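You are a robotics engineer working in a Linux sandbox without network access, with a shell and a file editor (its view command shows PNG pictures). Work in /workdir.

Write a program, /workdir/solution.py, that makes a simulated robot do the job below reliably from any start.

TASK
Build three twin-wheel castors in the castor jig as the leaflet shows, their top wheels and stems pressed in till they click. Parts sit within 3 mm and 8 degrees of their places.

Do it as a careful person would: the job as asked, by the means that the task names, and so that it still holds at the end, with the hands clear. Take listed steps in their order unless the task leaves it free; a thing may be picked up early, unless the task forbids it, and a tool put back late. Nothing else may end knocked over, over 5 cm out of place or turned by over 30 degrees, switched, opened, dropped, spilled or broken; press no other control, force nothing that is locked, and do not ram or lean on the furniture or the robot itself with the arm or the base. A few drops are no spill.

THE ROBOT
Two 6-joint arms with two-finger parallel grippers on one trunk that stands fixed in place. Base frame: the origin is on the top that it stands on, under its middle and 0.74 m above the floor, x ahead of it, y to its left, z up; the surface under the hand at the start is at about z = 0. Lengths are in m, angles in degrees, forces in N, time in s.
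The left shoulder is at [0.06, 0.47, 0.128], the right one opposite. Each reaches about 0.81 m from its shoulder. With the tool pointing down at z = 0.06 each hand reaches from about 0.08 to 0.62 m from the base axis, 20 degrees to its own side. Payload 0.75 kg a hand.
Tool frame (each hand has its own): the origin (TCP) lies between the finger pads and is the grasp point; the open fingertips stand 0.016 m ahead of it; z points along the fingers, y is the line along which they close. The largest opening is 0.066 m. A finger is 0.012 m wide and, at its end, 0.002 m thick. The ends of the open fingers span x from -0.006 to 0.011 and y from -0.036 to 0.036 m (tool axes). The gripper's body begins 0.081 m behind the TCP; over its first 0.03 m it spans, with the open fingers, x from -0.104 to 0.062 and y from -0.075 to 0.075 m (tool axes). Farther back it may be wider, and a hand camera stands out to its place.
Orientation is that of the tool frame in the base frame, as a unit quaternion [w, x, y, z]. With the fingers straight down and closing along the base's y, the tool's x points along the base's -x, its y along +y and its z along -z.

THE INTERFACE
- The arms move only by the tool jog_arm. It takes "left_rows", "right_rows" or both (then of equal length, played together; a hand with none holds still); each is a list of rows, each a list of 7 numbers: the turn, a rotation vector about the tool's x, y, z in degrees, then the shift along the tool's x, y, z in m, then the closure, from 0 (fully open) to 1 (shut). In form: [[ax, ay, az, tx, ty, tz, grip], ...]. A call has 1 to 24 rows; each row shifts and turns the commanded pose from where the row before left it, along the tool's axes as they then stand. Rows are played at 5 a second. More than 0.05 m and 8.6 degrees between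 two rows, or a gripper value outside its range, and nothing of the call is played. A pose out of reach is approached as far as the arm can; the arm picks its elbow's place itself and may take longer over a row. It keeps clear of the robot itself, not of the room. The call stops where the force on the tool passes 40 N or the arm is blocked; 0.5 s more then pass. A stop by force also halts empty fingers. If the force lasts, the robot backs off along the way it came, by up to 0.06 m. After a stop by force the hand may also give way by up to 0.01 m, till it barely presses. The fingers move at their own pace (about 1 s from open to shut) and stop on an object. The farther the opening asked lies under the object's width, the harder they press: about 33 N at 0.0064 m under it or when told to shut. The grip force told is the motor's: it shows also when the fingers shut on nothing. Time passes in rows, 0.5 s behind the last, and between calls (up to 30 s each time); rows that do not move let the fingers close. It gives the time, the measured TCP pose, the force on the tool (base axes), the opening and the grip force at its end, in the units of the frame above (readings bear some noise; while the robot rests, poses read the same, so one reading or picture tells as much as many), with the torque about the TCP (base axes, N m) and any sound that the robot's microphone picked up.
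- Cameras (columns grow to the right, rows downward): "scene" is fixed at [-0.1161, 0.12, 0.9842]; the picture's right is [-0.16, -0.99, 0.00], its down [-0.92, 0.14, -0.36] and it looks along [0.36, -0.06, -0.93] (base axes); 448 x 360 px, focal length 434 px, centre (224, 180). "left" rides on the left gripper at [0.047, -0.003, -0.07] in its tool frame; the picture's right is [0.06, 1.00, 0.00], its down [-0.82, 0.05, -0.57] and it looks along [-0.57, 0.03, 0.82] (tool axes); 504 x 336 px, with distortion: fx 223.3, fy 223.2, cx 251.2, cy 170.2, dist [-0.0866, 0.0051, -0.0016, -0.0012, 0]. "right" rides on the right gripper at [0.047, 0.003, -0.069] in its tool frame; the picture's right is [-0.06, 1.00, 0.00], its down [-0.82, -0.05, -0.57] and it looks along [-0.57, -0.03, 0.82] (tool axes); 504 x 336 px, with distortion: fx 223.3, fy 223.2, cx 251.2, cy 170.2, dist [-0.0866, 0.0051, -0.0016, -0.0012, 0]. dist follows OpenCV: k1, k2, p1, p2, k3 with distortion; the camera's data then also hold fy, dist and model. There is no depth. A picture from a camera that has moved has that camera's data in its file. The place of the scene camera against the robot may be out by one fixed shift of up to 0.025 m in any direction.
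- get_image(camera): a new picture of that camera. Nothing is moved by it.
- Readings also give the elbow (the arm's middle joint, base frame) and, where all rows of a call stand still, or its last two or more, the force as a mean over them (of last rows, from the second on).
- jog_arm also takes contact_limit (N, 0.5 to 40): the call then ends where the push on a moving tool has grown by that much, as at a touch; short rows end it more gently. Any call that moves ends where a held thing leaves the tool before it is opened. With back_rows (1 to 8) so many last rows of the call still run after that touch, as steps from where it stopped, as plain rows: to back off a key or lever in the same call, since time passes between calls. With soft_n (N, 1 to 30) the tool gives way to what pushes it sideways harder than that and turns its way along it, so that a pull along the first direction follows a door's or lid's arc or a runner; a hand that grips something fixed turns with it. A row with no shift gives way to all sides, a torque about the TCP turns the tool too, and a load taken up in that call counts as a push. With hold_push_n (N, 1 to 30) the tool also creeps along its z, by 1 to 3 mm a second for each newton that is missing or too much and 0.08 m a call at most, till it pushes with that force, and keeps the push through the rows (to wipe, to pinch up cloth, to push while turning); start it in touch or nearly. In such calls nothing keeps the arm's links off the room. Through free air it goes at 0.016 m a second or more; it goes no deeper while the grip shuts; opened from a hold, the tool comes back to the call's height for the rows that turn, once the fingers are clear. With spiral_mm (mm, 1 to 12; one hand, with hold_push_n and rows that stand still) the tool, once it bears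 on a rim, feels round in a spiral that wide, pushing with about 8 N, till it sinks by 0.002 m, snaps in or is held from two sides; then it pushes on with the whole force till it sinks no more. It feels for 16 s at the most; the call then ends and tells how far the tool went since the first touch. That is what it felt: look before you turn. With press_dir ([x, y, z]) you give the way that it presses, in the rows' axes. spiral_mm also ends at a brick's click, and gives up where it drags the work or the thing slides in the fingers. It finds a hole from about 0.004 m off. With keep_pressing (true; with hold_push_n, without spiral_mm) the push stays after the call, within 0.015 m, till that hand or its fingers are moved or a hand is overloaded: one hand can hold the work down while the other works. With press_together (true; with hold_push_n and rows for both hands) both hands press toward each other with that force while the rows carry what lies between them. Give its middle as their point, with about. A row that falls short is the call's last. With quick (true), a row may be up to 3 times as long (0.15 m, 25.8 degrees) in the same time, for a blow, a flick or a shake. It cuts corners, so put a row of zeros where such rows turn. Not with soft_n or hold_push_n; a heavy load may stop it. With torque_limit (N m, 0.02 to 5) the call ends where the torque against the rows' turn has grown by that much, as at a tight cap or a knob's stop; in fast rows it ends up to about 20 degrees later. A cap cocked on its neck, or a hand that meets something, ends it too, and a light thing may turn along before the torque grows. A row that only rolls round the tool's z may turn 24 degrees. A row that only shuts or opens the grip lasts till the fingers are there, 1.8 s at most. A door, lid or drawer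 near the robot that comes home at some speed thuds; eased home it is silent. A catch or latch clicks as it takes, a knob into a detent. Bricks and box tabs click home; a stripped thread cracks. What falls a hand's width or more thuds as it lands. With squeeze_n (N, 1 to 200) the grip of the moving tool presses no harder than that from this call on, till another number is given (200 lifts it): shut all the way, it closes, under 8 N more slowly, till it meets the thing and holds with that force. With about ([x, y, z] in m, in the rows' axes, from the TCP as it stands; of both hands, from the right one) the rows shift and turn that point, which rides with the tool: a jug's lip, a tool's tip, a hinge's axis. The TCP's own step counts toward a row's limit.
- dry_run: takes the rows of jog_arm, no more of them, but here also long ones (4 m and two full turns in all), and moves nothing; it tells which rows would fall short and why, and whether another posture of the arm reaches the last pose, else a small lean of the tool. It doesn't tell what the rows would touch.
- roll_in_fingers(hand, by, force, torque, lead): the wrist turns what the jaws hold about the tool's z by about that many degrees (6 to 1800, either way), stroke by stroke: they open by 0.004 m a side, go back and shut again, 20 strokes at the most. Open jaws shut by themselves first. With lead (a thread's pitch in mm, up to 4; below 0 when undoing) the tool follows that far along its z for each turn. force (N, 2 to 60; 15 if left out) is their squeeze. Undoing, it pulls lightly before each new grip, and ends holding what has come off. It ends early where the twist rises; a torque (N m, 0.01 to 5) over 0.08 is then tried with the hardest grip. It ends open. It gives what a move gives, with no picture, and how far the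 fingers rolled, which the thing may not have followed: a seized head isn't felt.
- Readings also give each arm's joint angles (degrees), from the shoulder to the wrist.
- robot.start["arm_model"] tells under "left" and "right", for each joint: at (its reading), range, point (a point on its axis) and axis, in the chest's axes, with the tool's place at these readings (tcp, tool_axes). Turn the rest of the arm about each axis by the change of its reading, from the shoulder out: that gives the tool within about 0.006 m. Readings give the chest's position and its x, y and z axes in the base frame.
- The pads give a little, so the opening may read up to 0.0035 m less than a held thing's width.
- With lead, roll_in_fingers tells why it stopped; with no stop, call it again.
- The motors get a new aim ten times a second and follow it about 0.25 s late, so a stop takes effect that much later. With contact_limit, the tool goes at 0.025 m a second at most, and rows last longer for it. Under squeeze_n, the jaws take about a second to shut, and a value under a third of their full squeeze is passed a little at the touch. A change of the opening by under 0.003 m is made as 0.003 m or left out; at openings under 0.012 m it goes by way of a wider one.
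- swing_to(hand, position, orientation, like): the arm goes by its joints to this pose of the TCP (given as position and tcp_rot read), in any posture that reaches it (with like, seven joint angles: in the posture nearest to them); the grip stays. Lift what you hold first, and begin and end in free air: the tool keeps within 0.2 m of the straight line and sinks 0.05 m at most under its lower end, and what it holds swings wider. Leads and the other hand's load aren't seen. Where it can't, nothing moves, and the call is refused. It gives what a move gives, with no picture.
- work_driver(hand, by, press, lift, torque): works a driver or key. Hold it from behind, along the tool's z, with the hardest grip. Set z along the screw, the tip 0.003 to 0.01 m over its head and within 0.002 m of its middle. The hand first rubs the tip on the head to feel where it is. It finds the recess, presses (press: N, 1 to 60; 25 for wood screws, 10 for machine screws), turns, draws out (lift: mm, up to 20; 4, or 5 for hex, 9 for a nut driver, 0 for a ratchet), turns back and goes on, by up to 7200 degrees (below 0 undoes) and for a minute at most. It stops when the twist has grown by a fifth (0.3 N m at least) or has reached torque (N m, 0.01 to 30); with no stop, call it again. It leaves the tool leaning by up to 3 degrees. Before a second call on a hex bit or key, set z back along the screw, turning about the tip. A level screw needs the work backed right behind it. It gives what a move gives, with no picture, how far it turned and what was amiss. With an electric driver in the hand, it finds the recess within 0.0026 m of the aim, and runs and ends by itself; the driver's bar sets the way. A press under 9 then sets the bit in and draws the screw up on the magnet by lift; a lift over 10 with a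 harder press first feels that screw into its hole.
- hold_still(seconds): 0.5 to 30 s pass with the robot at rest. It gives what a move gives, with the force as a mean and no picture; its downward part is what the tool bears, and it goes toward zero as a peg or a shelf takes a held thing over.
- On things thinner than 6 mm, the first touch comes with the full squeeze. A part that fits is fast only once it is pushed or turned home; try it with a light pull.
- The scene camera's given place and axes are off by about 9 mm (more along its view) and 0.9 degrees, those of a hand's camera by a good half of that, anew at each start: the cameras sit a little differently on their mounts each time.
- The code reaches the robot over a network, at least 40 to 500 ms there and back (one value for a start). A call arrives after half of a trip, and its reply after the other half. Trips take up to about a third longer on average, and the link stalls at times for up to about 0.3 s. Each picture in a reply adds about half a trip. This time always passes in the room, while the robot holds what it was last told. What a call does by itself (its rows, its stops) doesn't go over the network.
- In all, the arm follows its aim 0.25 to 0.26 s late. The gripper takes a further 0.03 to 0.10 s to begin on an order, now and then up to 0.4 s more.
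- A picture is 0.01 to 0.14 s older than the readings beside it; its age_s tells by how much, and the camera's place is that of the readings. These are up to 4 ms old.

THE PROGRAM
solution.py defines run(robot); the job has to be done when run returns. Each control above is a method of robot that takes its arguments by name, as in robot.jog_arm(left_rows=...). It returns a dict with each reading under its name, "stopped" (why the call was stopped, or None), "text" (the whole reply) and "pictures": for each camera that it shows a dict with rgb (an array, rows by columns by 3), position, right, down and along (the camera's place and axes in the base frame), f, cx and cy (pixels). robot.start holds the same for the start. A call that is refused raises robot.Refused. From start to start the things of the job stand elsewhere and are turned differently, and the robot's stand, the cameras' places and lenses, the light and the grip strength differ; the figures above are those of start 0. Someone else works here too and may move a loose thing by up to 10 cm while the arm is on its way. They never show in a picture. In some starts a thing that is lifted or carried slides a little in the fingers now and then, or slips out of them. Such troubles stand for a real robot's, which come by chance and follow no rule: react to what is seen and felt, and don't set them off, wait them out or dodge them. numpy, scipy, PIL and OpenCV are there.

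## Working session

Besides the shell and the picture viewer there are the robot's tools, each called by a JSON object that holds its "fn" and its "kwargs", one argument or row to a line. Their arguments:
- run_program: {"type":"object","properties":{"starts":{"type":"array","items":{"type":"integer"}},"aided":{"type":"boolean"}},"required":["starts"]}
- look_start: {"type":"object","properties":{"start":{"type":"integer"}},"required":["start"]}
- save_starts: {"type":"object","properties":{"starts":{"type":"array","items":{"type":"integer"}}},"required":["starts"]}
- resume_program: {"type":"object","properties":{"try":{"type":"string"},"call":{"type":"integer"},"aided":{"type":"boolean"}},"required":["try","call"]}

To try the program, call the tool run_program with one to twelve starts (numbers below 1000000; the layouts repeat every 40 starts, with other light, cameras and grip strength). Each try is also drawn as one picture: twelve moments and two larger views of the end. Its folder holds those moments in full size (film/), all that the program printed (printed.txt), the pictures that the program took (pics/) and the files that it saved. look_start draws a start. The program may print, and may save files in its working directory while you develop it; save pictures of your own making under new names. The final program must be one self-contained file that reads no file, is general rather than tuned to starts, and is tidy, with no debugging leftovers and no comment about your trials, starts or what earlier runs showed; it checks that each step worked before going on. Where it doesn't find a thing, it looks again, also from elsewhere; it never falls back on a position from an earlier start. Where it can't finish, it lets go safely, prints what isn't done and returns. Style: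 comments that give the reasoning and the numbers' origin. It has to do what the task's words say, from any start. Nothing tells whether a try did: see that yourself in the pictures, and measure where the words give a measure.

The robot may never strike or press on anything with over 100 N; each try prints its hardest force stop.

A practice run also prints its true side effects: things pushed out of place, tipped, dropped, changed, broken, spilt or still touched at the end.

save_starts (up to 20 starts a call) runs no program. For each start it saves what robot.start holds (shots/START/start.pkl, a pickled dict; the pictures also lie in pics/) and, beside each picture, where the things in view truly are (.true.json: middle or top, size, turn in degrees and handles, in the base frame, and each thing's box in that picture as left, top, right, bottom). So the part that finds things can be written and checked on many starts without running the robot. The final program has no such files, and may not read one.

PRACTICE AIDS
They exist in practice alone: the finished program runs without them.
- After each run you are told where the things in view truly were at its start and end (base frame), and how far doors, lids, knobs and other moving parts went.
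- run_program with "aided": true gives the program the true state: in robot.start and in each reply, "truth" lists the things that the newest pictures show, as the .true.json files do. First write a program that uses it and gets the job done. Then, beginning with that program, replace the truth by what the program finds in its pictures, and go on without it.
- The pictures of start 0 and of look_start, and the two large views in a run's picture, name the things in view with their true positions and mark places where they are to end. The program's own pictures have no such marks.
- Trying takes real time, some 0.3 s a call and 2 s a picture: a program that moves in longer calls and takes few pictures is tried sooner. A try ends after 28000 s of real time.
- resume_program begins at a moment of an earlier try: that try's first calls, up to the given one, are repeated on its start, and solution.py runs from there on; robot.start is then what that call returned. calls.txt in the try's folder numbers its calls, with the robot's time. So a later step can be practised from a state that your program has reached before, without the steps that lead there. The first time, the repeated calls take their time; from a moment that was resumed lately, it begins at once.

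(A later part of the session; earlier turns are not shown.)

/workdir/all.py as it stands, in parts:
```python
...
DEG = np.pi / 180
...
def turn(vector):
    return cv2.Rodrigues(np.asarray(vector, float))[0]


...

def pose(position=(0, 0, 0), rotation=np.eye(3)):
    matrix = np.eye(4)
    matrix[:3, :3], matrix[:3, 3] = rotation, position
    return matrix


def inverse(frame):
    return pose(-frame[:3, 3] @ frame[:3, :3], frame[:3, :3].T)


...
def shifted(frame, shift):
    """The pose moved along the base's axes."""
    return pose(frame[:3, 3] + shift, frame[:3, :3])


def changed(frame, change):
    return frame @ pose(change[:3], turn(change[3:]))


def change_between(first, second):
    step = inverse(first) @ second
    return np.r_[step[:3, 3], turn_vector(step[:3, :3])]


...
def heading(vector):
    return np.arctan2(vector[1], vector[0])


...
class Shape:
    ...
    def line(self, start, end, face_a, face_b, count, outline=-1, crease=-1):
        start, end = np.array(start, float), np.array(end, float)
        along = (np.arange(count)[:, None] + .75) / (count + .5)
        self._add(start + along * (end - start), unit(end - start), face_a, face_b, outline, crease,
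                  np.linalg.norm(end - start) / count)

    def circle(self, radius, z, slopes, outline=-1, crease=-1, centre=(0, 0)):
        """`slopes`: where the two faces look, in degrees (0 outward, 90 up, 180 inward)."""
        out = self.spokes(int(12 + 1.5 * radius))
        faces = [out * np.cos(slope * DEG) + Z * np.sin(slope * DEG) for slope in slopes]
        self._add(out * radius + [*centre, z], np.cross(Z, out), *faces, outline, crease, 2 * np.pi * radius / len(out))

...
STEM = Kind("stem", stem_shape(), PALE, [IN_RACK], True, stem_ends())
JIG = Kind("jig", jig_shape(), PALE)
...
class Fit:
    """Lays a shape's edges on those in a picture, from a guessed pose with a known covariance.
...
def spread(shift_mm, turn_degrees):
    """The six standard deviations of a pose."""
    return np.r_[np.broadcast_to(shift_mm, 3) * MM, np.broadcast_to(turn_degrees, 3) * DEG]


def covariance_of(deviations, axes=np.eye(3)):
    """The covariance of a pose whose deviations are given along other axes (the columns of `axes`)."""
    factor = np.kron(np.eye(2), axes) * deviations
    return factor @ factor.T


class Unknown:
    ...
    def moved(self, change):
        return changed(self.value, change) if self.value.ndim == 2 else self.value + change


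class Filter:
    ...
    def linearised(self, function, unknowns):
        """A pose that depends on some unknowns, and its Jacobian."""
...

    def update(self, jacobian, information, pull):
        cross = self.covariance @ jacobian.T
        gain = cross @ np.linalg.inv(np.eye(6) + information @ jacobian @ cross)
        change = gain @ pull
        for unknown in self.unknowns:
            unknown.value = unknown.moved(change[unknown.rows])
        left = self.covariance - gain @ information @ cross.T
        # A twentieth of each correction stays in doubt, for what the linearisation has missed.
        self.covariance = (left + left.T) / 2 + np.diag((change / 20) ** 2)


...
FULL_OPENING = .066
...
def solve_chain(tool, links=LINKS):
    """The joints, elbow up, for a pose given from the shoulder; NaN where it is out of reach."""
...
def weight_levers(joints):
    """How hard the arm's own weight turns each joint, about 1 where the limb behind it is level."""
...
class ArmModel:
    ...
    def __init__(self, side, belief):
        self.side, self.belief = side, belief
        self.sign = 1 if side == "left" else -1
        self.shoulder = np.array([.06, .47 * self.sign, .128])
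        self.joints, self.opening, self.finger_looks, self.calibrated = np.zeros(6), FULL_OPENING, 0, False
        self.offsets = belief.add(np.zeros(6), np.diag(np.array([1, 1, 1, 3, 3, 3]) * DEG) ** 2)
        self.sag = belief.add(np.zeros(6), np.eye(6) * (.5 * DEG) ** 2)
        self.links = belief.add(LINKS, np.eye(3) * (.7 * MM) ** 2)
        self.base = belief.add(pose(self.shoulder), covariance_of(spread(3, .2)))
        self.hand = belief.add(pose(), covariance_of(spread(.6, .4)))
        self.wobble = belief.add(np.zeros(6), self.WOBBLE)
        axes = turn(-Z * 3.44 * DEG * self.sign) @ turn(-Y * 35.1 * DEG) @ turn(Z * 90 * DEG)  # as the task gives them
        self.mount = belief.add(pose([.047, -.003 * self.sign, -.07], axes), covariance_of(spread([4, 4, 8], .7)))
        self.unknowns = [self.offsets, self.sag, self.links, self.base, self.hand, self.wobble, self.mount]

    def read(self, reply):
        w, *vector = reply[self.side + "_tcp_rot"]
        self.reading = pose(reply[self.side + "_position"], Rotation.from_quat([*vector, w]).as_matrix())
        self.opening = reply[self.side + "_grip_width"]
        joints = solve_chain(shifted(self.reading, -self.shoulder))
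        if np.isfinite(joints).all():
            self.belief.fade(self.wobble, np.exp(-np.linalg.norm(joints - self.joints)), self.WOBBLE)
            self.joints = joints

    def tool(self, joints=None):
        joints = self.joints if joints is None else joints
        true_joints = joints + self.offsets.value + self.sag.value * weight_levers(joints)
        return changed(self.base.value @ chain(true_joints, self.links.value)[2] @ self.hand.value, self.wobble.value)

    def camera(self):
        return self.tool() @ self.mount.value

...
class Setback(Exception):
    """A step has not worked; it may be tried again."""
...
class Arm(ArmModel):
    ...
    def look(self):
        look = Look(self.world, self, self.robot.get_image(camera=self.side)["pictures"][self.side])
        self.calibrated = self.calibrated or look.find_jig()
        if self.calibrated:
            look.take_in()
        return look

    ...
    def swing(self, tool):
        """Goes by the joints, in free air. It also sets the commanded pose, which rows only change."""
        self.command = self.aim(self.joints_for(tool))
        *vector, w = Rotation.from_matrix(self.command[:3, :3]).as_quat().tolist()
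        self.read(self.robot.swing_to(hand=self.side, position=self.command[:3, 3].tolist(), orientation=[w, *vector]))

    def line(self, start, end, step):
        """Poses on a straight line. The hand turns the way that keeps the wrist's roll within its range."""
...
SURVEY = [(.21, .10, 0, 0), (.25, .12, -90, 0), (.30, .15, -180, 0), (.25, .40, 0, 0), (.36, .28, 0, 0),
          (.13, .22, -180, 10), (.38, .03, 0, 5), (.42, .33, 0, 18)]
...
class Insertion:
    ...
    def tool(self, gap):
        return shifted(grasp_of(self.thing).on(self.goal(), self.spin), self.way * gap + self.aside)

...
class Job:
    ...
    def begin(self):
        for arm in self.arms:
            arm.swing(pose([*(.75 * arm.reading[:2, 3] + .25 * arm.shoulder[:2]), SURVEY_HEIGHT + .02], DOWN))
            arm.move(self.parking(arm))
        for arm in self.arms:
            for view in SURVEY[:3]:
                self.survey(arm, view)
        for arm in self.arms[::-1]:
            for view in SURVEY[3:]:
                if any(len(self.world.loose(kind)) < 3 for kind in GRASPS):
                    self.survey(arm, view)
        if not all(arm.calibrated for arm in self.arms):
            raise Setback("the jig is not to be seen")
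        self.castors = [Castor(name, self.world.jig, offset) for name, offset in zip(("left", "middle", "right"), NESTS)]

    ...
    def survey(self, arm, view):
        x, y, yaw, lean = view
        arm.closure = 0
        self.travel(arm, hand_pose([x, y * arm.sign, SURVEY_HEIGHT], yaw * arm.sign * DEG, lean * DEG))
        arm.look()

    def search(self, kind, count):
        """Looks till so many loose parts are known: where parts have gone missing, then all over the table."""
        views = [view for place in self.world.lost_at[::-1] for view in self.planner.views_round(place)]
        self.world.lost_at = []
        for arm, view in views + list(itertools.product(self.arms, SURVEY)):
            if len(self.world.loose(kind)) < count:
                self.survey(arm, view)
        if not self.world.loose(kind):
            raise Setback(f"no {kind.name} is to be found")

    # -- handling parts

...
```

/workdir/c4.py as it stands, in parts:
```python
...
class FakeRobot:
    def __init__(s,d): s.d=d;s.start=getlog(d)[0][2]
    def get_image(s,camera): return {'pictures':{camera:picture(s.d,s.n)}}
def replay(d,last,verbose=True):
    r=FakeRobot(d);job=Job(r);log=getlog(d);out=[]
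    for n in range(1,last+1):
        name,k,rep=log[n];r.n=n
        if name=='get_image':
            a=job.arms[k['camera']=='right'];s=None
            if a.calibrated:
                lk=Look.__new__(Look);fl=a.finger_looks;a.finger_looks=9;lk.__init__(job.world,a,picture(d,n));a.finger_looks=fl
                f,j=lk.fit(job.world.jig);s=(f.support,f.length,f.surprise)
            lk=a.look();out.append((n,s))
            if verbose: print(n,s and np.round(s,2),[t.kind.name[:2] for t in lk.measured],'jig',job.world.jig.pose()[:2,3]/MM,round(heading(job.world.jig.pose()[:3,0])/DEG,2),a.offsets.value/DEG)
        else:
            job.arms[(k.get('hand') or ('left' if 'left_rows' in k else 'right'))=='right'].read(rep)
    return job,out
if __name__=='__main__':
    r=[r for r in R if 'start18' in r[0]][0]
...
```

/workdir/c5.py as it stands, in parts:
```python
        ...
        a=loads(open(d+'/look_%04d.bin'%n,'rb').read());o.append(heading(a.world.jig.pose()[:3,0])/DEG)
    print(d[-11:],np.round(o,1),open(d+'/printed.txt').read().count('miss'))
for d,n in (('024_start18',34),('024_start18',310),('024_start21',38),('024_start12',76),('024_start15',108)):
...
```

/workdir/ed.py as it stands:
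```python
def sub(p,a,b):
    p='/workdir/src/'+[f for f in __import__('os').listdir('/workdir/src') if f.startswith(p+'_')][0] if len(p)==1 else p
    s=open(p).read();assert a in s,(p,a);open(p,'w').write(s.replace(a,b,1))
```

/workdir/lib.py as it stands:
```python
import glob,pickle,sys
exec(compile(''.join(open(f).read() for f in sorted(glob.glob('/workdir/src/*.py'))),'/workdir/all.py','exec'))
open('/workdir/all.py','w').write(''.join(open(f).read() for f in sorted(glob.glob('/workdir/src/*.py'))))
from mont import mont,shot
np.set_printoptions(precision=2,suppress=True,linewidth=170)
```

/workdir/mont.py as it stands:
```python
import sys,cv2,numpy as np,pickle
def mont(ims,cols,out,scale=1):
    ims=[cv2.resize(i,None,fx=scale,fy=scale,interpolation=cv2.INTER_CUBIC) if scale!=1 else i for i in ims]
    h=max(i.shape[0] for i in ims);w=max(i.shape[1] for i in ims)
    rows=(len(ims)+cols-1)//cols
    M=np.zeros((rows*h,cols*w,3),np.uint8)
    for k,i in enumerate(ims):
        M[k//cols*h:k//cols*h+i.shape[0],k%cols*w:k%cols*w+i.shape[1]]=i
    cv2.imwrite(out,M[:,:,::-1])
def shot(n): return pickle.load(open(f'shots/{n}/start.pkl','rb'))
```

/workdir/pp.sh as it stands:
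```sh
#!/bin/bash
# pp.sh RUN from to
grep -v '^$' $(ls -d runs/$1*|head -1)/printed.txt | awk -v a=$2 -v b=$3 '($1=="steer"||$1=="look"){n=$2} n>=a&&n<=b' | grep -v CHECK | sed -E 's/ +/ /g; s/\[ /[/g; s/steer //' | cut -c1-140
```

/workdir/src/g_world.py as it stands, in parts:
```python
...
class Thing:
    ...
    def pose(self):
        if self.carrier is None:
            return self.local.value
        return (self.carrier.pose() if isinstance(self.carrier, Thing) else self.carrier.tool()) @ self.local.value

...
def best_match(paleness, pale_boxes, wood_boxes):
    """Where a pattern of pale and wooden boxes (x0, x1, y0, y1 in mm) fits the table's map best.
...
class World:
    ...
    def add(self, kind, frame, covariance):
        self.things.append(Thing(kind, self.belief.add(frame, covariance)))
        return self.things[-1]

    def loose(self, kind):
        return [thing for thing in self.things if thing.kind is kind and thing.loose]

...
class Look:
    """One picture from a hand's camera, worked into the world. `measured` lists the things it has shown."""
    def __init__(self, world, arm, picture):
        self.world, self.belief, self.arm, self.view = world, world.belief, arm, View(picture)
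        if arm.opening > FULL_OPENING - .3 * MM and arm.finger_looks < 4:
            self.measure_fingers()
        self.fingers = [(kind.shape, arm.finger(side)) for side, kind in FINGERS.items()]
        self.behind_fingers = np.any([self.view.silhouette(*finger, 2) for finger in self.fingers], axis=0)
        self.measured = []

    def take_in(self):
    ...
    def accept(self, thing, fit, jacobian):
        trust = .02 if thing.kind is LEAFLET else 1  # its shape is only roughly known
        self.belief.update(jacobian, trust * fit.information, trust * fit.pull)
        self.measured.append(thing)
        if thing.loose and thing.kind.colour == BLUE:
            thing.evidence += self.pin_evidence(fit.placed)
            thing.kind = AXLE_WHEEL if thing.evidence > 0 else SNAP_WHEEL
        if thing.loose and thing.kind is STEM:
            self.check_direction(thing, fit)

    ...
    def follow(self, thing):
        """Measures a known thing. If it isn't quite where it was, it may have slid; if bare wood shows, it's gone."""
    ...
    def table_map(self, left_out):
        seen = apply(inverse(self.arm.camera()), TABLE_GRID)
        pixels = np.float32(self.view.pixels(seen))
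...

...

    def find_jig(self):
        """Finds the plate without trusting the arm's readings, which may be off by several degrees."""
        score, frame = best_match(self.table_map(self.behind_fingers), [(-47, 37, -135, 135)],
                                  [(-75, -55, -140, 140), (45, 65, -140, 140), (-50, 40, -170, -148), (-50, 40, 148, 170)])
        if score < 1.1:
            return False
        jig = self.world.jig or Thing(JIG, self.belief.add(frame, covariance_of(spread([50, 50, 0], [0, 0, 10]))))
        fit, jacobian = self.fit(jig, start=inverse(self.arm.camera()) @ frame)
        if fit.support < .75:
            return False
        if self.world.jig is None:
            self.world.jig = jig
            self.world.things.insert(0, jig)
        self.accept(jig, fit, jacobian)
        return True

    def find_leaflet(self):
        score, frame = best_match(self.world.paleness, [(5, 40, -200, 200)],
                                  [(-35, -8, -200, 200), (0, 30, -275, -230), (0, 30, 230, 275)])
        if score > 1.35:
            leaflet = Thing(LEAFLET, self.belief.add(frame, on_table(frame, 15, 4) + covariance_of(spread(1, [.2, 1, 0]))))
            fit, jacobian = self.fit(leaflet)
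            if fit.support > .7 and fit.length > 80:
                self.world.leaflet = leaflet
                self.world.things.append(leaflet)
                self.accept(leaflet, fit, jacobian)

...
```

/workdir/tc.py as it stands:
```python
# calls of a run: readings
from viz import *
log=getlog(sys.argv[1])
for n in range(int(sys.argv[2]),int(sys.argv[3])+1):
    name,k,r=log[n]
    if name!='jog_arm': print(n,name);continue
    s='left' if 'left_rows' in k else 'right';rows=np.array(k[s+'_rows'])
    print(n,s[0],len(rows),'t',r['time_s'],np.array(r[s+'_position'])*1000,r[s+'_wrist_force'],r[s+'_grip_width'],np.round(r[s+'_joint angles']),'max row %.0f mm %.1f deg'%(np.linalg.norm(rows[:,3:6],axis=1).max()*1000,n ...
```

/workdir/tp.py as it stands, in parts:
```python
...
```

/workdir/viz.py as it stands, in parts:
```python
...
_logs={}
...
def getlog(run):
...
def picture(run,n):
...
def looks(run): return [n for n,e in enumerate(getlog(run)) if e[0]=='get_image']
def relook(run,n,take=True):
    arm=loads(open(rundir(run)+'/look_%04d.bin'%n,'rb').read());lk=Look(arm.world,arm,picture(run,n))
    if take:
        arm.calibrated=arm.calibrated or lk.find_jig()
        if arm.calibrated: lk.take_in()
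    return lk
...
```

View /workdir/v/a.png

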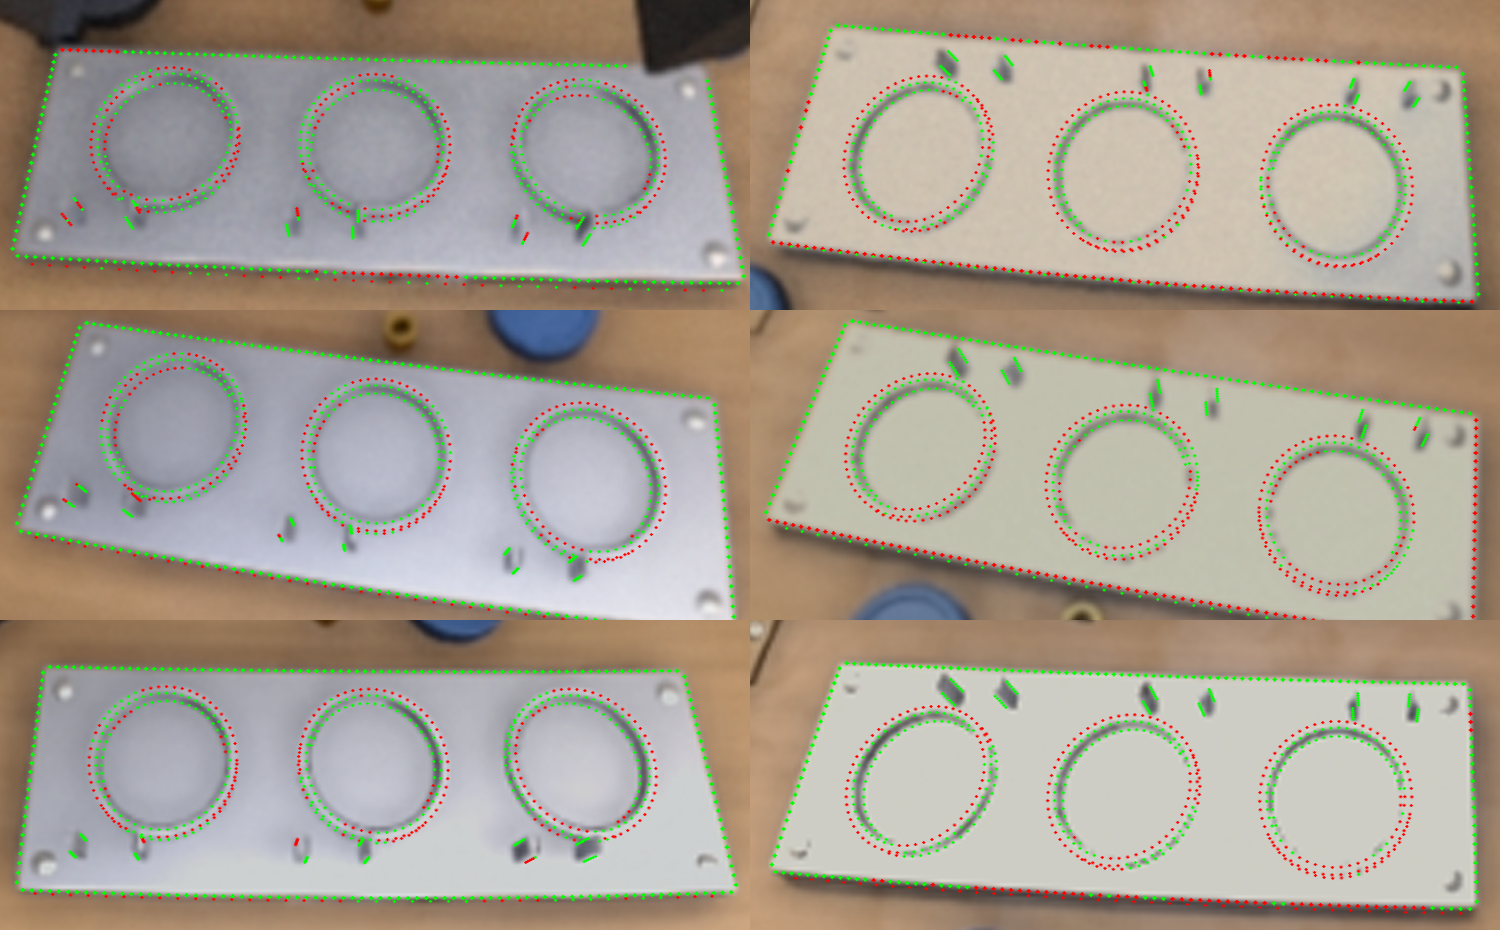

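```bash
cd /workdir && python - <<'E'
from ed import sub
sub('d','1.5 * (red - blue), -blue','red - 1.65 * blue, -blue')
sub('d','''        # For each material a mix of colours that is near zero on it, lit or shaded, and rises on all that may lie behind it.
''','''        # For each kind a mix of colours that rises outwards. Light and shade hardly change it on one side of the edge.
''')
E
OMP_NUM_THREADS=1 python c6.py
```

```text
_start1 2.0 1.00  1 0.7 | 1.8 1.00  2 0.7 | 2.0 1.00  2 0.8 | 2.0 1.00  2 0.7 | 2.0 1.00  4 0.7 | 2.0 1.00  7 1.0
start10 1.8 1.00  3 0.5 | 1.9 1.00  3 0.6 | 1.7 1.00  3 0.9 | 1.8 1.00  1 0.6 | 1.9 1.00  4 0.8 | 1.9 1.00  3 0.8
_start4 1.9 1.00  2 0.2 | 1.6 1.00  3 0.7 | 2.0 1.00  2 1.1 | 1.7 1.00  0 0.0 | 2.0 1.00  0 0.0 | 2.0 1.00  0 0.0
_start5 1.7 1.00  3 0.7 | 1.8 1.00  3 0.4 | 1.8 1.00  2 0.7 | 1.7 0.99  2 0.6 | 1.8 1.00  3 0.3 | 1.8 1.00  2 0.4
_start8 1.8 1.00  5 1.1 | 1.7 1.00  6 0.9 | 1.6 1.00  7 1.3 | 1.9 1.00  2 0.8 | 1.8 1.00  3 0.7 | 1.9 1.00  4 1.3
_start9 1.5 1.00  1 0.6 | 1.8 1.00  3 0.6 | 1.3 1.00  3 1.2 | 1.7 1.00  1 0.7 | 1.9 1.00  4 0.7 | 1.7 1.00  4 1.0
start11 2.0 1.00  1 0.1 | 1.6 1.00  3 0.7 | 2.0 1.00  2 0.7 | 1.8 0.99  0 0.0 | 1.8 1.00  0 0.0 | 1.9 0.99  0 0.0
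start12 2.0 1.00  4 0.5 | 2.0 1.00  5 0.7 | 1.9 1.00  5 1.0 | 1.9 1.00  3 0.8 | 1.7 1.00  3 0.8 | 2.0 1.00  4 0.5
start13 1.9 1.00  3 0.4 | 2.0 1.00  3 0.5 | 2.0 1.00  3 0.7 | 1.9 1.00  1 0.7 | 1.9 1.00  3 1.1 | 2.0 1.00  3 0.9
start14 2.0 1.00  2 0.3 | 1.5 1.00  4 0.8 | 1.9 1.00  2 0.5 | 1.9 1.00  4 0.9 | 1.8 1.00  2 0.4 | 1.8 1.00  8 1.0
start15 1.7 1.00  3 0.9 | 2.0 1.00  3 0.7 | 1.9 1.00  3 0.7 | 1.9 1.00  1 0.5 | 2.0 1.00  4 1.1 | 1.9 1.00  2 0.6
start16 1.9 1.00  2 0.3 | 2.0 1.00  3 1.1 | 1.9 1.00  3 0.8 | 1.9 1.00  2 0.6 | 2.0 1.00  4 0.7 | 2.0 1.00  3 0.7
start18 1.4 1.00  7 1.7 | 1.8 1.00  3 0.5 | 1.8 1.00  2 0.4 | 1.8 1.00  2 0.7 | 1.5 0.70 61 6.7 | 1.8 1.00  5 1.5
start19 1.6 1.00  4 0.9 | 1.8 1.00  4 1.2 | 1.7 1.00  4 0.6 | 1.7 1.00  0 0.0 | 1.8 1.00  0 0.0 | 1.8 1.00  0 0.0
start20 1.9 1.00  1 0.1 | 1.8 1.00  1 0.5 | 2.0 1.00  1 0.8 | 1.8 1.00  2 0.5 | 1.9 1.00  4 0.6 | 1.9 1.00  3 0.7
start21 1.6 1.00  5 0.7 | 1.5 1.00  2 0.1 | 1.5 1.00  3 0.5 | 1.8 1.00  1 0.5 | 1.4 1.00  3 1.0 | 1.9 1.00  2 0.2
_start3 1.9 1.00  2 0.5 | 2.0 1.00  4 0.7 | 2.0 1.00  3 0.5 | 1.8 1.00  3 0.8 | 2.0 1.00  4 0.8 | 2.0 1.00  2 0.3
_start7 2.0 1.00  2 0.6 | 1.9 1.00  4 1.1 | 1.7 1.00  5 1.3 | 2.0 1.00  1 0.7 | 1.8 1.00  2 0.8 | 2.0 1.00  4 0.5
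```

```bash
cd /workdir && python - <<'E'
from ed import sub
import re
sub('e','''    def update(self, jacobian, information, pull):''','''    def adjust(self, measurements):
        """Works in poses that lie too far from the belief for one linear step: all at once, by Gauss and Newton.

        Each is (function, measured value, covariance). One that contradicts the others counts for less.
        """
        starts, change = [unknown.value for unknown in self.unknowns], np.zeros(len(self.covariance))
        for tolerated in (np.inf, np.inf, 300, 100, 30, 30):
            information, pull = 0, 0
            for function, measured, covariance in measurements:
                value, jacobian = self.linearised(function, self.unknowns)
                miss, weight = change_between(value, measured), np.linalg.inv(covariance)
                weight /= 1 + miss @ weight @ miss / tolerated
                information += jacobian.T @ weight @ jacobian
                pull += jacobian.T @ weight @ (miss + jacobian @ change)
            left = self.covariance @ np.linalg.inv(np.eye(len(change)) + information @ self.covariance)
            change = left @ pull
            for unknown, start in zip(self.unknowns, starts):
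                unknown.value = start
                unknown.value = unknown.moved(change[unknown.rows])
        self.covariance = (left + left.T) / 2

    def update(self, jacobian, information, pull):''')
sub('f','''        self.joints, self.opening, self.finger_looks, self.calibrated = np.zeros(6), FULL_OPENING, 0, False
        self.offsets = belief.add(np.zeros(6), np.diag(np.array([1, 1, 1, 3, 3, 3]) * DEG) ** 2)''','''        self.joints, self.opening, self.finger_looks = np.zeros(6), FULL_OPENING, 0
        self.offsets = belief.add(np.zeros(6), np.diag(np.array([1, 1, 1, 3, 3, 4]) * DEG) ** 2)''')
sub('f','spread(3, .2)','spread([5, 3, 3], .2)')
sub('f','''        joints = solve_chain(shifted(self.reading, -self.shoulder))
        if np''','''        self.stand_at(solve_chain(shifted(self.reading, -self.shoulder)))

    def stand_at(self, joints):
        if np''')
s=open('src/g_world.py').read()
a=s.index('    def find_jig');b=s.index('    def find_leaflet')
s=s[:a]+'''    def find_jig(self):
        """The jig's Fit or None, found without trusting the arm's readings, which may be off by several degrees."""
        score, frame = best_match(self.table_map(self.behind_fingers), [(-47, 37, -135, 135)],
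                                  [(-75, -55, -140, 140), (45, 65, -140, 140), (-50, 40, -170, -148), (-50, 40, 148, 170)])
        rough = Fit(self.view, JIG.shape, inverse(self.arm.camera()) @ frame, covariance_of(spread(15, 5)), self.fingers)
        fit = Fit(self.view, JIG.shape, rough.placed, covariance_of(spread(3, 2)), self.fingers)
        return fit if score > 1.1 and fit.support > .85 and fit.length > 200 else None

'''+s[b:]
open('src/g_world.py','w').write(s)
sub('g','''        self.measured = []
''','''        self.joints, self.measured = arm.joints, []
''')
sub('g','''    def loose(self, kind):
        return [thing''','''    def calibrate(self, sightings):
        """Finds the jig's place and the arms' errors from (Look, Fit of the jig), then takes those pictures in."""
        look, fit = sightings[-1]
        rough = look.arm.camera(look.joints) @ fit.placed
        self.jig = self.add(JIG, pose(rough[:3, 3] * [1, 1, 0], turn(Z * heading(rough[:3, 0]))),
                            covariance_of(spread([50, 50, 0], [0, 0, 15])))
        self.belief.adjust([(lambda look=look: inverse(look.arm.camera(look.joints)) @ self.jig.pose(), fit.placed,
                             np.linalg.inv(fit.information + np.eye(6)) + covariance_of(spread(1, .3))) for look, fit in sightings])
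        for look, _ in sightings:
            present = look.arm.joints
            look.arm.stand_at(look.joints)
            look.take_in()
            look.arm.stand_at(present)

    def loose(self, kind):
        return [thing''')
sub('f','''    def camera(self):
        return self.tool() @''','''    def camera(self, joints=None):
        return self.tool(joints) @''')
sub('h','''        self.calibrated = self.calibrated or look.find_jig()
        if self.calibrated:
''','''        if self.world.jig:
''')
sub('j','''        for arm in self.arms:
            for view in SURVEY[:3]:
                self.survey(arm, view)
''','''        self.world.calibrate([sighting for arm in self.arms for sighting in self.sight_jig(arm)])
''')
sub('j','''        if not all(arm.calibrated for arm in self.arms):
            raise Setback("the jig is not to be seen")
''','')
sub('j','''lean * DEG))
        arm.look()
''','''lean * DEG))
        return arm.look()

    def sight_jig(self, arm):
        sightings = []
        for view in SURVEY:
            if len(sightings) < 3:
                look = self.survey(arm, view)
                fit = look.find_jig()
                sightings += [(look, fit)] if fit else []
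        if not sightings:
            raise Setback(f"the {arm.side} hand's camera does not find the jig")
        return sightings
''')
sub('g','''        if thing.loose and thing.kind is STEM:
''','''        if fit.shape is STEM.shape:
''')
sub('viz.py','''        arm.calibrated=arm.calibrated or lk.find_jig()
        if arm.calibrated: lk.take_in()''','''        if arm.world.jig: lk.take_in()''')
E
cat > c8.py <<'E'
# offline replay of the survey and the first looks, with the jig's surprise at each
from c4 import *
def one(r):
    d,_,st=r;jig=pose([round((st[0]+.068)/.005)*.005,round((st[1]+.2605)/.05)*.05,0])
    rb=FakeRobot(d);job=Job(rb);log=getlog(d);o=[];S=[];w=job.world;ns=looks(d)
    for n in range(1,ns[min(len(ns)-1,22)]+1):
        name,k,rep=log[n]
        if name=='get_image':
            a=job.arms[k['camera']=='right'];lk=Look(w,a,picture(d,n))
            if not w.jig:
                f=lk.find_jig();S+=[(lk,f)] if f else []
                if n==ns[5]: w.calibrate(S);o.append(str((change_between(jig,w.jig.pose())/spread(1,1))[[0,1,5]].round(1))+' %d'%len(w.things))
            else:
                f,j=lk.fit(w.jig)
                if f.length>50: o.append('%.0f'%f.surprise+('(%.1f)'%f.support if f.support<.9 else ''))
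                lk.follow(w.jig)
        else: job.arms[(k.get('hand') or ('left' if 'left_rows' in k else 'right'))=='right'].read(rep)
    return d[-7:]+' '+' '.join(o)+str((change_between(jig,w.jig.pose())/spread(1,1))[[0,1,5]].round(1))
if __name__=='__main__':
    for l in Pool(2).map(one,R,1): print(l)
E
OMP_NUM_THREADS=1 python c8.py
```

```text
_start1 [-2.1 -3.5  0.4] 17 1 1 0 3 2 1 3 1 2 8 1(0.9) 1[-1.9 -3.3  0.3]
start10 [ 4.2 -3.  -0. ] 16 1 1 2 3 3 0 5 3 1 1[ 4.1 -3.  -0.1]
_start4 [-4.9 -0.9 -0.3] 16 1 5 0 1 3 0 1 3 6 3 2 3 1 1[-4.7 -0.7 -0.3]
_start5 [ 2.4 -0.4 -0.3] 16 3 0 1 0 2 1 1 1 2 1 4 3[ 2.6 -0.7 -0.2]
_start8 [-6.4  1.8  0.5] 16 1 0 1 1 3 7 1 2 2[-6.4  1.9  0.5]
_start9 [-2.7  0.8 -0.6] 16 3 2 1 6 0 1 1 1 1 2 0[-2.4  0.7 -0.6]
start11 [-3.4  1.   0.4] 15 1 1 2 2 2 7 1 2 2 1 1 1 1 0[-2.9  0.8  0.3]
start12 [3.3 2.9 0.2] 17 0 0 2 3 1 2 1 2 1 1 1 0[3.2 2.8 0.2]
start13 [-3.6 -2.9 -0.7] 15 6 0 2 1 3 2 5 3 2 1 3 2[-3.7 -3.1 -0.7]
start14 [-7.4  1.1 -0.2] 17 0 2 4 2 1 0 0 1 1[-7.1  1.1 -0.2]
start15 [3.3 3.9 0.9] 17 1 1 1 1 4 2 6 3 3 6 2[3.  3.8 0.9]
start16 [-1.7  0.5 -0.1] 17 1 1 1 2 2 3 1 5 3[-1.7  0.6 -0.1]
start18 [-2.7 -2.   0.8] 16 3 1 2 0 0 2 1 0 1 2 0 1 5 5 0[-3.3 -1.6  0.6]
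start19 [-3.   1.9  0.5] 17 1 0 2 1 1 2 4 3 2 2 1 1 1[-2.9  1.8  0.4]
start20 [-1.7  0.1 -0.1] 16 1 0 1 1 3 4 4 1 0 1 1 0[-1.5  0.1 -0.1]
start21 [-8.1 -0.   0.1] 16 1 1 1 1 3 2 0 1 0 2 2[-8.2  0.1  0.1]
_start3 [-2.7 -2.8 -0.5] 17 1 2 1 2 2 1 2 1 2 28[-2.6 -2.8 -0.5]
_start7 [-3.3  5.6 -0.2] 17 2 1 1 1 0 1 1 1 1 4 1[-3.2  5.4 -0.1]
```

```bash
cd /workdir && ./pp.sh 024_start19 168 190 | head -18; python tc.py 024_start19 178 185; ./pp.sh 024_start14 46 60; ./pp.sh 024_start14 496 524; python tp.py 024_start14 499 516 0.255 0.1
```

```text
 look 169 left bu 
 171 [-0.7 0.3 -0.7 -0.2 -0. -0. ] 1234 push 0 [0.7, -0.9, 3.8] z 4.2 x 550.5 
 look 172 left bu 
 look 174 left bu* held [0.4 -0. 0.3 -0.3 -0.3 0.2] 12.9
 look 178 left ji ax* bu* le to held [-0.6 0. -1.6 0.2 -4.3 -0.1] 12.9
 179 [-1.5 6.3 0.3 -0.2 -0.3 -0.5] 01234 push 0 [-3.4, 7.2, 2.0] z 56.8 x 293.6 
 180 [-1.2 4.7 0.1 0.2 0. -0.6] 1234 push 0 [-4.7, 13.0, -0.9] z 56.6 x 293.8 
 181 [-0.4 2.2 -0.1 -0.1 -0. -0.6] 1234 push 0 [0.2, -0.8, 1.5] z 56.4 x 294.7 
 182 [1.5 -5.9 -0.1 -1.9 -0.5 -0.5] 34 push 0 [0.3, 0.3, 5.1] z 56.5 x 296.6 
 183 [-0.6 0.4 -6.7 -0.1 0.1 -0.6] 34 push 0 [5.5, -10.1, 0.9] z 49.9 x 294.5 
 184 [0. -5.8 20.2 -3.6 -1.6 -0.5] 134 push 0 [3.9, -12.0, -1.5] z 76.8 x 295.1 
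 185 [-2.8 6.6 -5. 1. -0.1 -0.3] 1234 push 0 [-4.5, 11.9, -0.5] z 66.3 x 292.2 
 r = _umath_linalg.det(a, signature=signature)
Traceback (most recent call last):
 File "solution.py", line 1696, in run
 try: main(rec)
 ~~~~^^^^^
178 get_image
179 l 2 t 360.5 [299.1 -88.4  74.3] [-3.4, 7.2, 2.0] 0.0129 [67. 56.  0. 29. -2. 88. -8.] max row 17 mm 5.1 deg 
180 l 2 t 361.8 [299.4 -90.2  74. ] [-4.7, 13.0, -0.9] 0.0129 [67. 58.  0. 24. -2. 90. -8.] max row 2 mm 0.4 deg 
181 l 2 t 363.2 [300.2 -92.6  73.8] [0.2, -0.8, 1.5] 0.0129 [67. 60.  0. 22. -2. 91. -8.] max row 1 mm 0.1 deg 
182 l 2 t 364.5 [ 301.8 -100.1   74. ] [0.3, 0.3, 5.1] 0.0129 [68. 62.  0. 18. -1. 91. -8.] max row 10 mm 2.8 deg 
183 l 2 t 365.8 [300.  -94.4  67.2] [5.5, -10.1, 0.9] 0.0129 [68. 61.  0. 21. -2. 91. -8.] max row 7 mm 2.1 deg 
184 l 2 t 367.2 [300.  -99.6  94.6] [3.9, -12.0, -1.5] 0.0129 [68. 56.  0. 25. -2. 88. -8.] max row 37 mm 4.7 deg 
185 l 2 t 368.4 [297.8 -88.6  83.6] [-4.5, 11.9, -0.5] 0.0129 [68. 61.  0. 18. -2. 95. -8.] max row 28 mm 5.9 deg 
 look 48 right le ax to 
 50 [-0.3 -0.3 -0.5 -0. -0.3 0.5] 34 push 0 [-1.5, -1.6, -1.6] z 44.3 x 278.3 
 52 [-0.1 0.6 0. 0.2 0.2 -0.2] 134 push 0 [-4.2, -4.7, 2.0] z 20.0 x 278.4 
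 look 53 right le ax to 
 54 [0. -0.8 -0.6 -0.9 0.2 0. ] 134 push 0 [-0.2, 0.2, -5.2] z 19.3 x 279.3 
Setback: the fingers have not closed well on the axle wheel.
== plan axle wheel [279.23 -113.19] right right 0 0.6s call 57
 look 58 right ji le to to 
Setback: the axle wheel is not where it was.
 496 [0.1 -0.6 -0.3 -0.7 -0. -0. ] 34 push 0 [-1.2, -2.4, 1.0] z 12.4 x 163.2 
 497 [0.1 -0.6 -0.2 -0.7 -0. -0. ] 34 push 0 [0.0, -2.8, -0.4] z 12.5 x 163.2 
 498 [-0. -0.6 -0.2 -0.7 -0. -0. ] 34 push 0 [-2.2, -2.8, 1.0] z 12.5 x 163.1 
 499 [0.1 -0.5 -0.2 -0.7 -0. -0. ] 34 push 0 [-2.6, -2.7, 0.2] z 12.5 x 163.2 
 look 501 right st* held [0.1 -0. 0.1 -0. -0. 0.4] 14.5
 look 504 right ji to* yo* st* held [0. 0. -0.1 -0.1 -0.1 0.3] 14.5
 505 [2.2 -0.7 1.6 0.2 -0.5 -0.7] 0134 push 0 [-0.5, -1.2, 3.3] z 36.5 x 211.6 
 506 [-1. -0.4 -1.9 -0. 0.1 -0.7] 0134 push 0 [-2.5, -11.3, 0.3] z 33.0 x 208.4 
 507 [-1.2 -0.7 -1.1 -0.3 -0. -0.8] 134 push 0 [1.1, 0.9, -5.6] z 33.8 x 208.2 
 508 [0.6 0.4 0.8 0.2 -0.4 -0.7] 134 push 0 [5.2, 16.1, -2.2] z 35.8 x 210.0 
 509 [-0.9 0.6 0.8 0. -0.3 -0.1] 345 push 0 [3.3, 13.8, -3.8] z 35.7 x 208.5 
 510 [-1.4 -1.3 -3.4 -0.4 -0.2 -0.3] 0134 push 0 [-4.4, -13.6, -1.1] z 31.5 x 212.6 
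 511 [-4.9 0.2 -2.8 0.1 0.2 0.2] 01345 push 0 [-1.2, 2.7, -5.5] z 32.1 x 213.3 
 512 [-0.3 -0.2 1.3 0. -0.3 0.3] 012345 push 1 [-4.0, -14.6, 0.3] z 36.2 x 218.5 
 513 [0.1 0.7 2.2 0.5 -0.3 -0.3] 0134 push 0 [-4.1, -9.9, 2.8] z 37.1 x 224.1 
 514 [-2.2 1.3 2.2 0.5 -0.3 -0.3] 0134 push 0 [-2.0, -3.0, 2.3] z 37.1 x 224.1 
 look 518 right ji le to* yo* 
 look 521 left ji le to* st* st* 
 522 [0. -0.4 0.6 0.1 0.3 -0.1] 1234 push 0 [-0.1, -1.0, 3.9] z 41.5 x 193.9 
 523 [-0.8 1.5 -2.1 1.6 0.8 -0.2] 134 push 0 [-0.6, 0.6, 2.5] z 25.8 x 193.1 
 524 [0. 0.6 -1.3 1.4 0.5 -0.4] 134 push 0 [3.0, -7.3, -2.9] z 26.6 x 193.9 
499 w27.7 [ 0.1 -0.5 -0.2 -0.7 -0. -0. ] F0 [-3 -3  0]   
500 w14.5    
502 w14.5    
503 w14.5    
505 w14.5 [ 2.2 -0.7 1.6 0.2 -0.5 -0.7] F0 [ 0 -1  3]   
506 w14.5 [-1. -0.4 -1.9 -0. 0.1 -0.7] F0 [ -2 -11   0]   
507 w14.5 [-1.2 -0.7 -1.1 -0.3 -0. -0.8] F0 [ 1  1 -6]   
508 w14.5 [ 0.6 0.4 0.8 0.2 -0.4 -0.7] F0 [ 5 16 -2]   
509 w14.5 [-0.9 0.6 0.8 0. -0.3 -0.1] F0 [ 3 14 -4]   
510 w14.5 [-1.4 -1.3 -3.4 -0.4 -0.2 -0.3] F0 [ -4 -14  -1]   
511 w14.5 [-4.9 0.2 -2.8 0.1 0.2 0.2] F0 [-1  3 -6]   
512 w14.5 [-0.3 -0.2 1.3 0. -0.3 0.3] F1 [ -4 -15   0]   
513 w14.5 [ 0.1 0.7 2.2 0.5 -0.3 -0.3] F0 [ -4 -10   3]   
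514 w14.5 [-2.2 1.3 2.2 0.5 -0.3 -0.3] F0 [-2 -3  2]   
515 w14.5    
```

```bash
cd /workdir && cat > k1.py <<'E'
# table of all small moves: joints before, command before, command, joints after
from viz import *
out=[]
for d in sorted(sum((glob.glob(f'/workdir/runs/{p}*') for p in sys.argv[1:]),[])):
    log=getlog(d);cmd={};q={};info={}
    for l in open(d+'/printed.txt'):
        if l.startswith('    steer'):
            import re;m=re.match(r'\s+steer (\d+) \[(.*?)\] (\d*) push (\d+)',l);info[int(m[1])]=(np.array(m[2].split(),float),m[3],int(m[4]))
    for n,(name,k,r) in enumerate(log):
        if name not in('jog_arm','swing_to'): continue
        s=k.get('hand') or ('left' if 'left_rows' in k else 'right');sh=np.array([.06,.47 if s=='left' else -.47,.128])
        w,*v=r[s+'_tcp_rot'];T=pose(r[s+'_position'],Rotation.from_quat([*v,w]).as_matrix());J=lambda T:solve_chain(shifted(T,-sh))
        if name=='swing_to':
            w,*v=k['orientation'];cmd[s]=pose(k['position'],Rotation.from_quat([*v,w]).as_matrix())
        else:
            c0=cmd[s]
            for row in k[s+'_rows']: cmd[s]=changed(cmd[s],np.r_[row[3:6],np.array(row[:3])*DEG])
            if r['stopped']: cmd[s]=T
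            elif n in info: out.append(dict(run=d[-11:],n=n,side=s,q0=q[s],c0=J(c0),c=J(cmd[s]),q=J(T),err=info[n][0],moving=info[n][1],push=info[n][2],held=k[s+'_rows'][-1][6]==1,w=r[s+'_grip_width'],z=T[2,3],prev=log[n-1][0]=='jog_arm' and n-1 in info))
        q[s]=J(T)
    viz_logs=sys.modules['viz']._logs.clear()
pickle.dump(out,open('k1.pkl','wb'));print(len(out))
E
python k1.py 023 024; cat > k2.py <<'E'
from lib import *
D=[m for m in pickle.load(open('k1.pkl','rb')) if m['push']==0 and m['q'][2]>33*DEG and not(m['run'].endswith('18') and m['n']>300)]
# free air: empty hand, or stems carried, errors small
F=[m for m in D if not m['held']]
print(len(F))
for j in range(6):
    S=[m for m in F if str(j) in m['moving'] and abs(m['q'][j]-m['q0'][j])>.04*DEG]
    y=np.array([(m['c']-m['q'])[j]/DEG for m in S]);dq=np.array([(m['q']-m['q0'])[j]/DEG for m in S]);sg=np.sign(dq);L=np.array([weight_levers(m['q'])[j] for m in S])
    A=np.c_[np.ones(len(S)),L,sg,sg*abs(L),np.clip(dq,-1,1)]
    w=np.ones(len(S))
    for _ in range(8): c=np.linalg.lstsq(A*w[:,None],y*w,rcond=None)[0];e=y-A@c;w=1/np.sqrt(1+(e/.15)**2)
    g=np.array([m['run']+m['side'] for m in S]);per=[];e2=[]
    for k in np.unique(g):
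        i=g==k
        if i.sum()>9 and abs(sg[i].mean())<.9: cc=np.linalg.lstsq(A[i][:,[0,2]]*w[i,None],e[i]*w[i],rcond=None)[0];per.append(cc);e2+=list(e[i]-A[i][:,[0,2]]@cc)
    mad=lambda e:1.48*np.median(np.abs(e))
    print(j,len(S),c,'res %.3f'%mad(e),'per-arm sd',np.std(per,0).round(3) if per else '',len(per),'res after %.3f'%mad(e2) if per else '')
E
python k2.py
```

```text
4175
862
0 39 [ 0.02 -0.    0.39  0.   -0.45] res 0.097 per-arm sd  0 
1 584 [-0.1  -0.92  0.27  0.45 -0.07] res 0.159 per-arm sd [0.03 0.03] 25 res after 0.151
2 195 [-0.24 -0.11  0.82 -0.1  -0.5 ] res 0.164 per-arm sd [0. 0.] 1 res after 0.173
3 697 [ 0.02 -0.14  0.03  0.14 -0.14] res 0.166 per-arm sd [0.03 0.02] 28 res after 0.156
4 805 [-0.05 -0.44  0.13 -0.24 -0.17] res 0.234 per-arm sd [0.03 0.03] 29 res after 0.224
5 19 [ 0.03 -0.    0.65  0.   -0.49] res 0.183 per-arm sd  0 
```

```bash
cd /workdir && cat plot.py; cat > k3.py <<'E'
from lib import *
D=[m for m in pickle.load(open('k1.pkl','rb')) if m['push']==0 and m['q'][2]>33*DEG and not m['held']]
ims=[]
for j in (1,2,3,4):
    im=np.full((380,380,3),255,np.uint8);sc=100
    for t in range(-2,3): cv2.line(im,(190+t*sc,0),(190+t*sc,380),(200,200,200));cv2.line(im,(0,190+t*sc),(380,190+t*sc),(200,200,200))
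    cv2.line(im,(0,380),(380,0),(200,200,200))
    for m in D:
        L=weight_levers(m['q'])[1];dr=[0,.15+.92*L,.55,0,0,0][j]
        x=(m['c']-m['q0'])[j]/DEG+dr;y=(m['q']-m['q0'])[j]/DEG
        cv2.circle(im,(int(190+x*sc),int(190-y*sc)),1,(255,0,0) if abs(m['q']-m['q0'])[1]>.05*DEG else (0,0,255),-1)
    cv2.putText(im,str(j),(4,18),0,.6,(0,0,0),2);ims.append(im)
mont(ims,4,'v/a.png')
E
python k3.py
```

```text
import numpy as np,cv2
COL=[(200,0,0),(0,0,220),(0,150,0),(0,140,220),(150,0,150),(100,100,100)]
def panel(series,title='',w=800,h=220,dots=False):
    im=np.full((h,w,3),255,np.uint8)
    S=[(np.arange(len(s)),np.array(s,float)) if not isinstance(s,tuple) else (np.array(s[0],float),np.array(s[1],float)) for s in series]
    x0=min(np.nanmin(s[0]) for s in S);x1=max(np.nanmax(s[0]) for s in S);y0=min(np.nanmin(s[1]) for s in S);y1=max(np.nanmax(s[1]) for s in S)
    P=lambda x,y:(int(50+(x-x0)/(x1-x0+1e-12)*(w-60)),int(h-18-(y-y0)/(y1-y0+1e-12)*(h-34)))
    for y in np.linspace(y0,y1,5):
        cv2.line(im,P(x0,y),P(x1,y),(225,225,225));cv2.putText(im,'%.3g'%y,(0,P(x0,y)[1]+4),0,.4,(0,0,0))
    for x in np.linspace(x0,x1,6): cv2.putText(im,'%.3g'%x,(P(x,y0)[0]-15,h-3),0,.4,(0,0,0))
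    for k,(xs,ys) in enumerate(S):
        pts=[P(x,y) for x,y in zip(xs,ys) if np.isfinite(x+y)]
        if not dots: cv2.polylines(im,[np.array(pts)],False,COL[k%6],1,cv2.LINE_AA)
        for p in pts: cv2.circle(im,p,2 if dots else 1,COL[k%6],-1)
    cv2.putText(im,title,(60,12),0,.5,(0,0,0));return im
```

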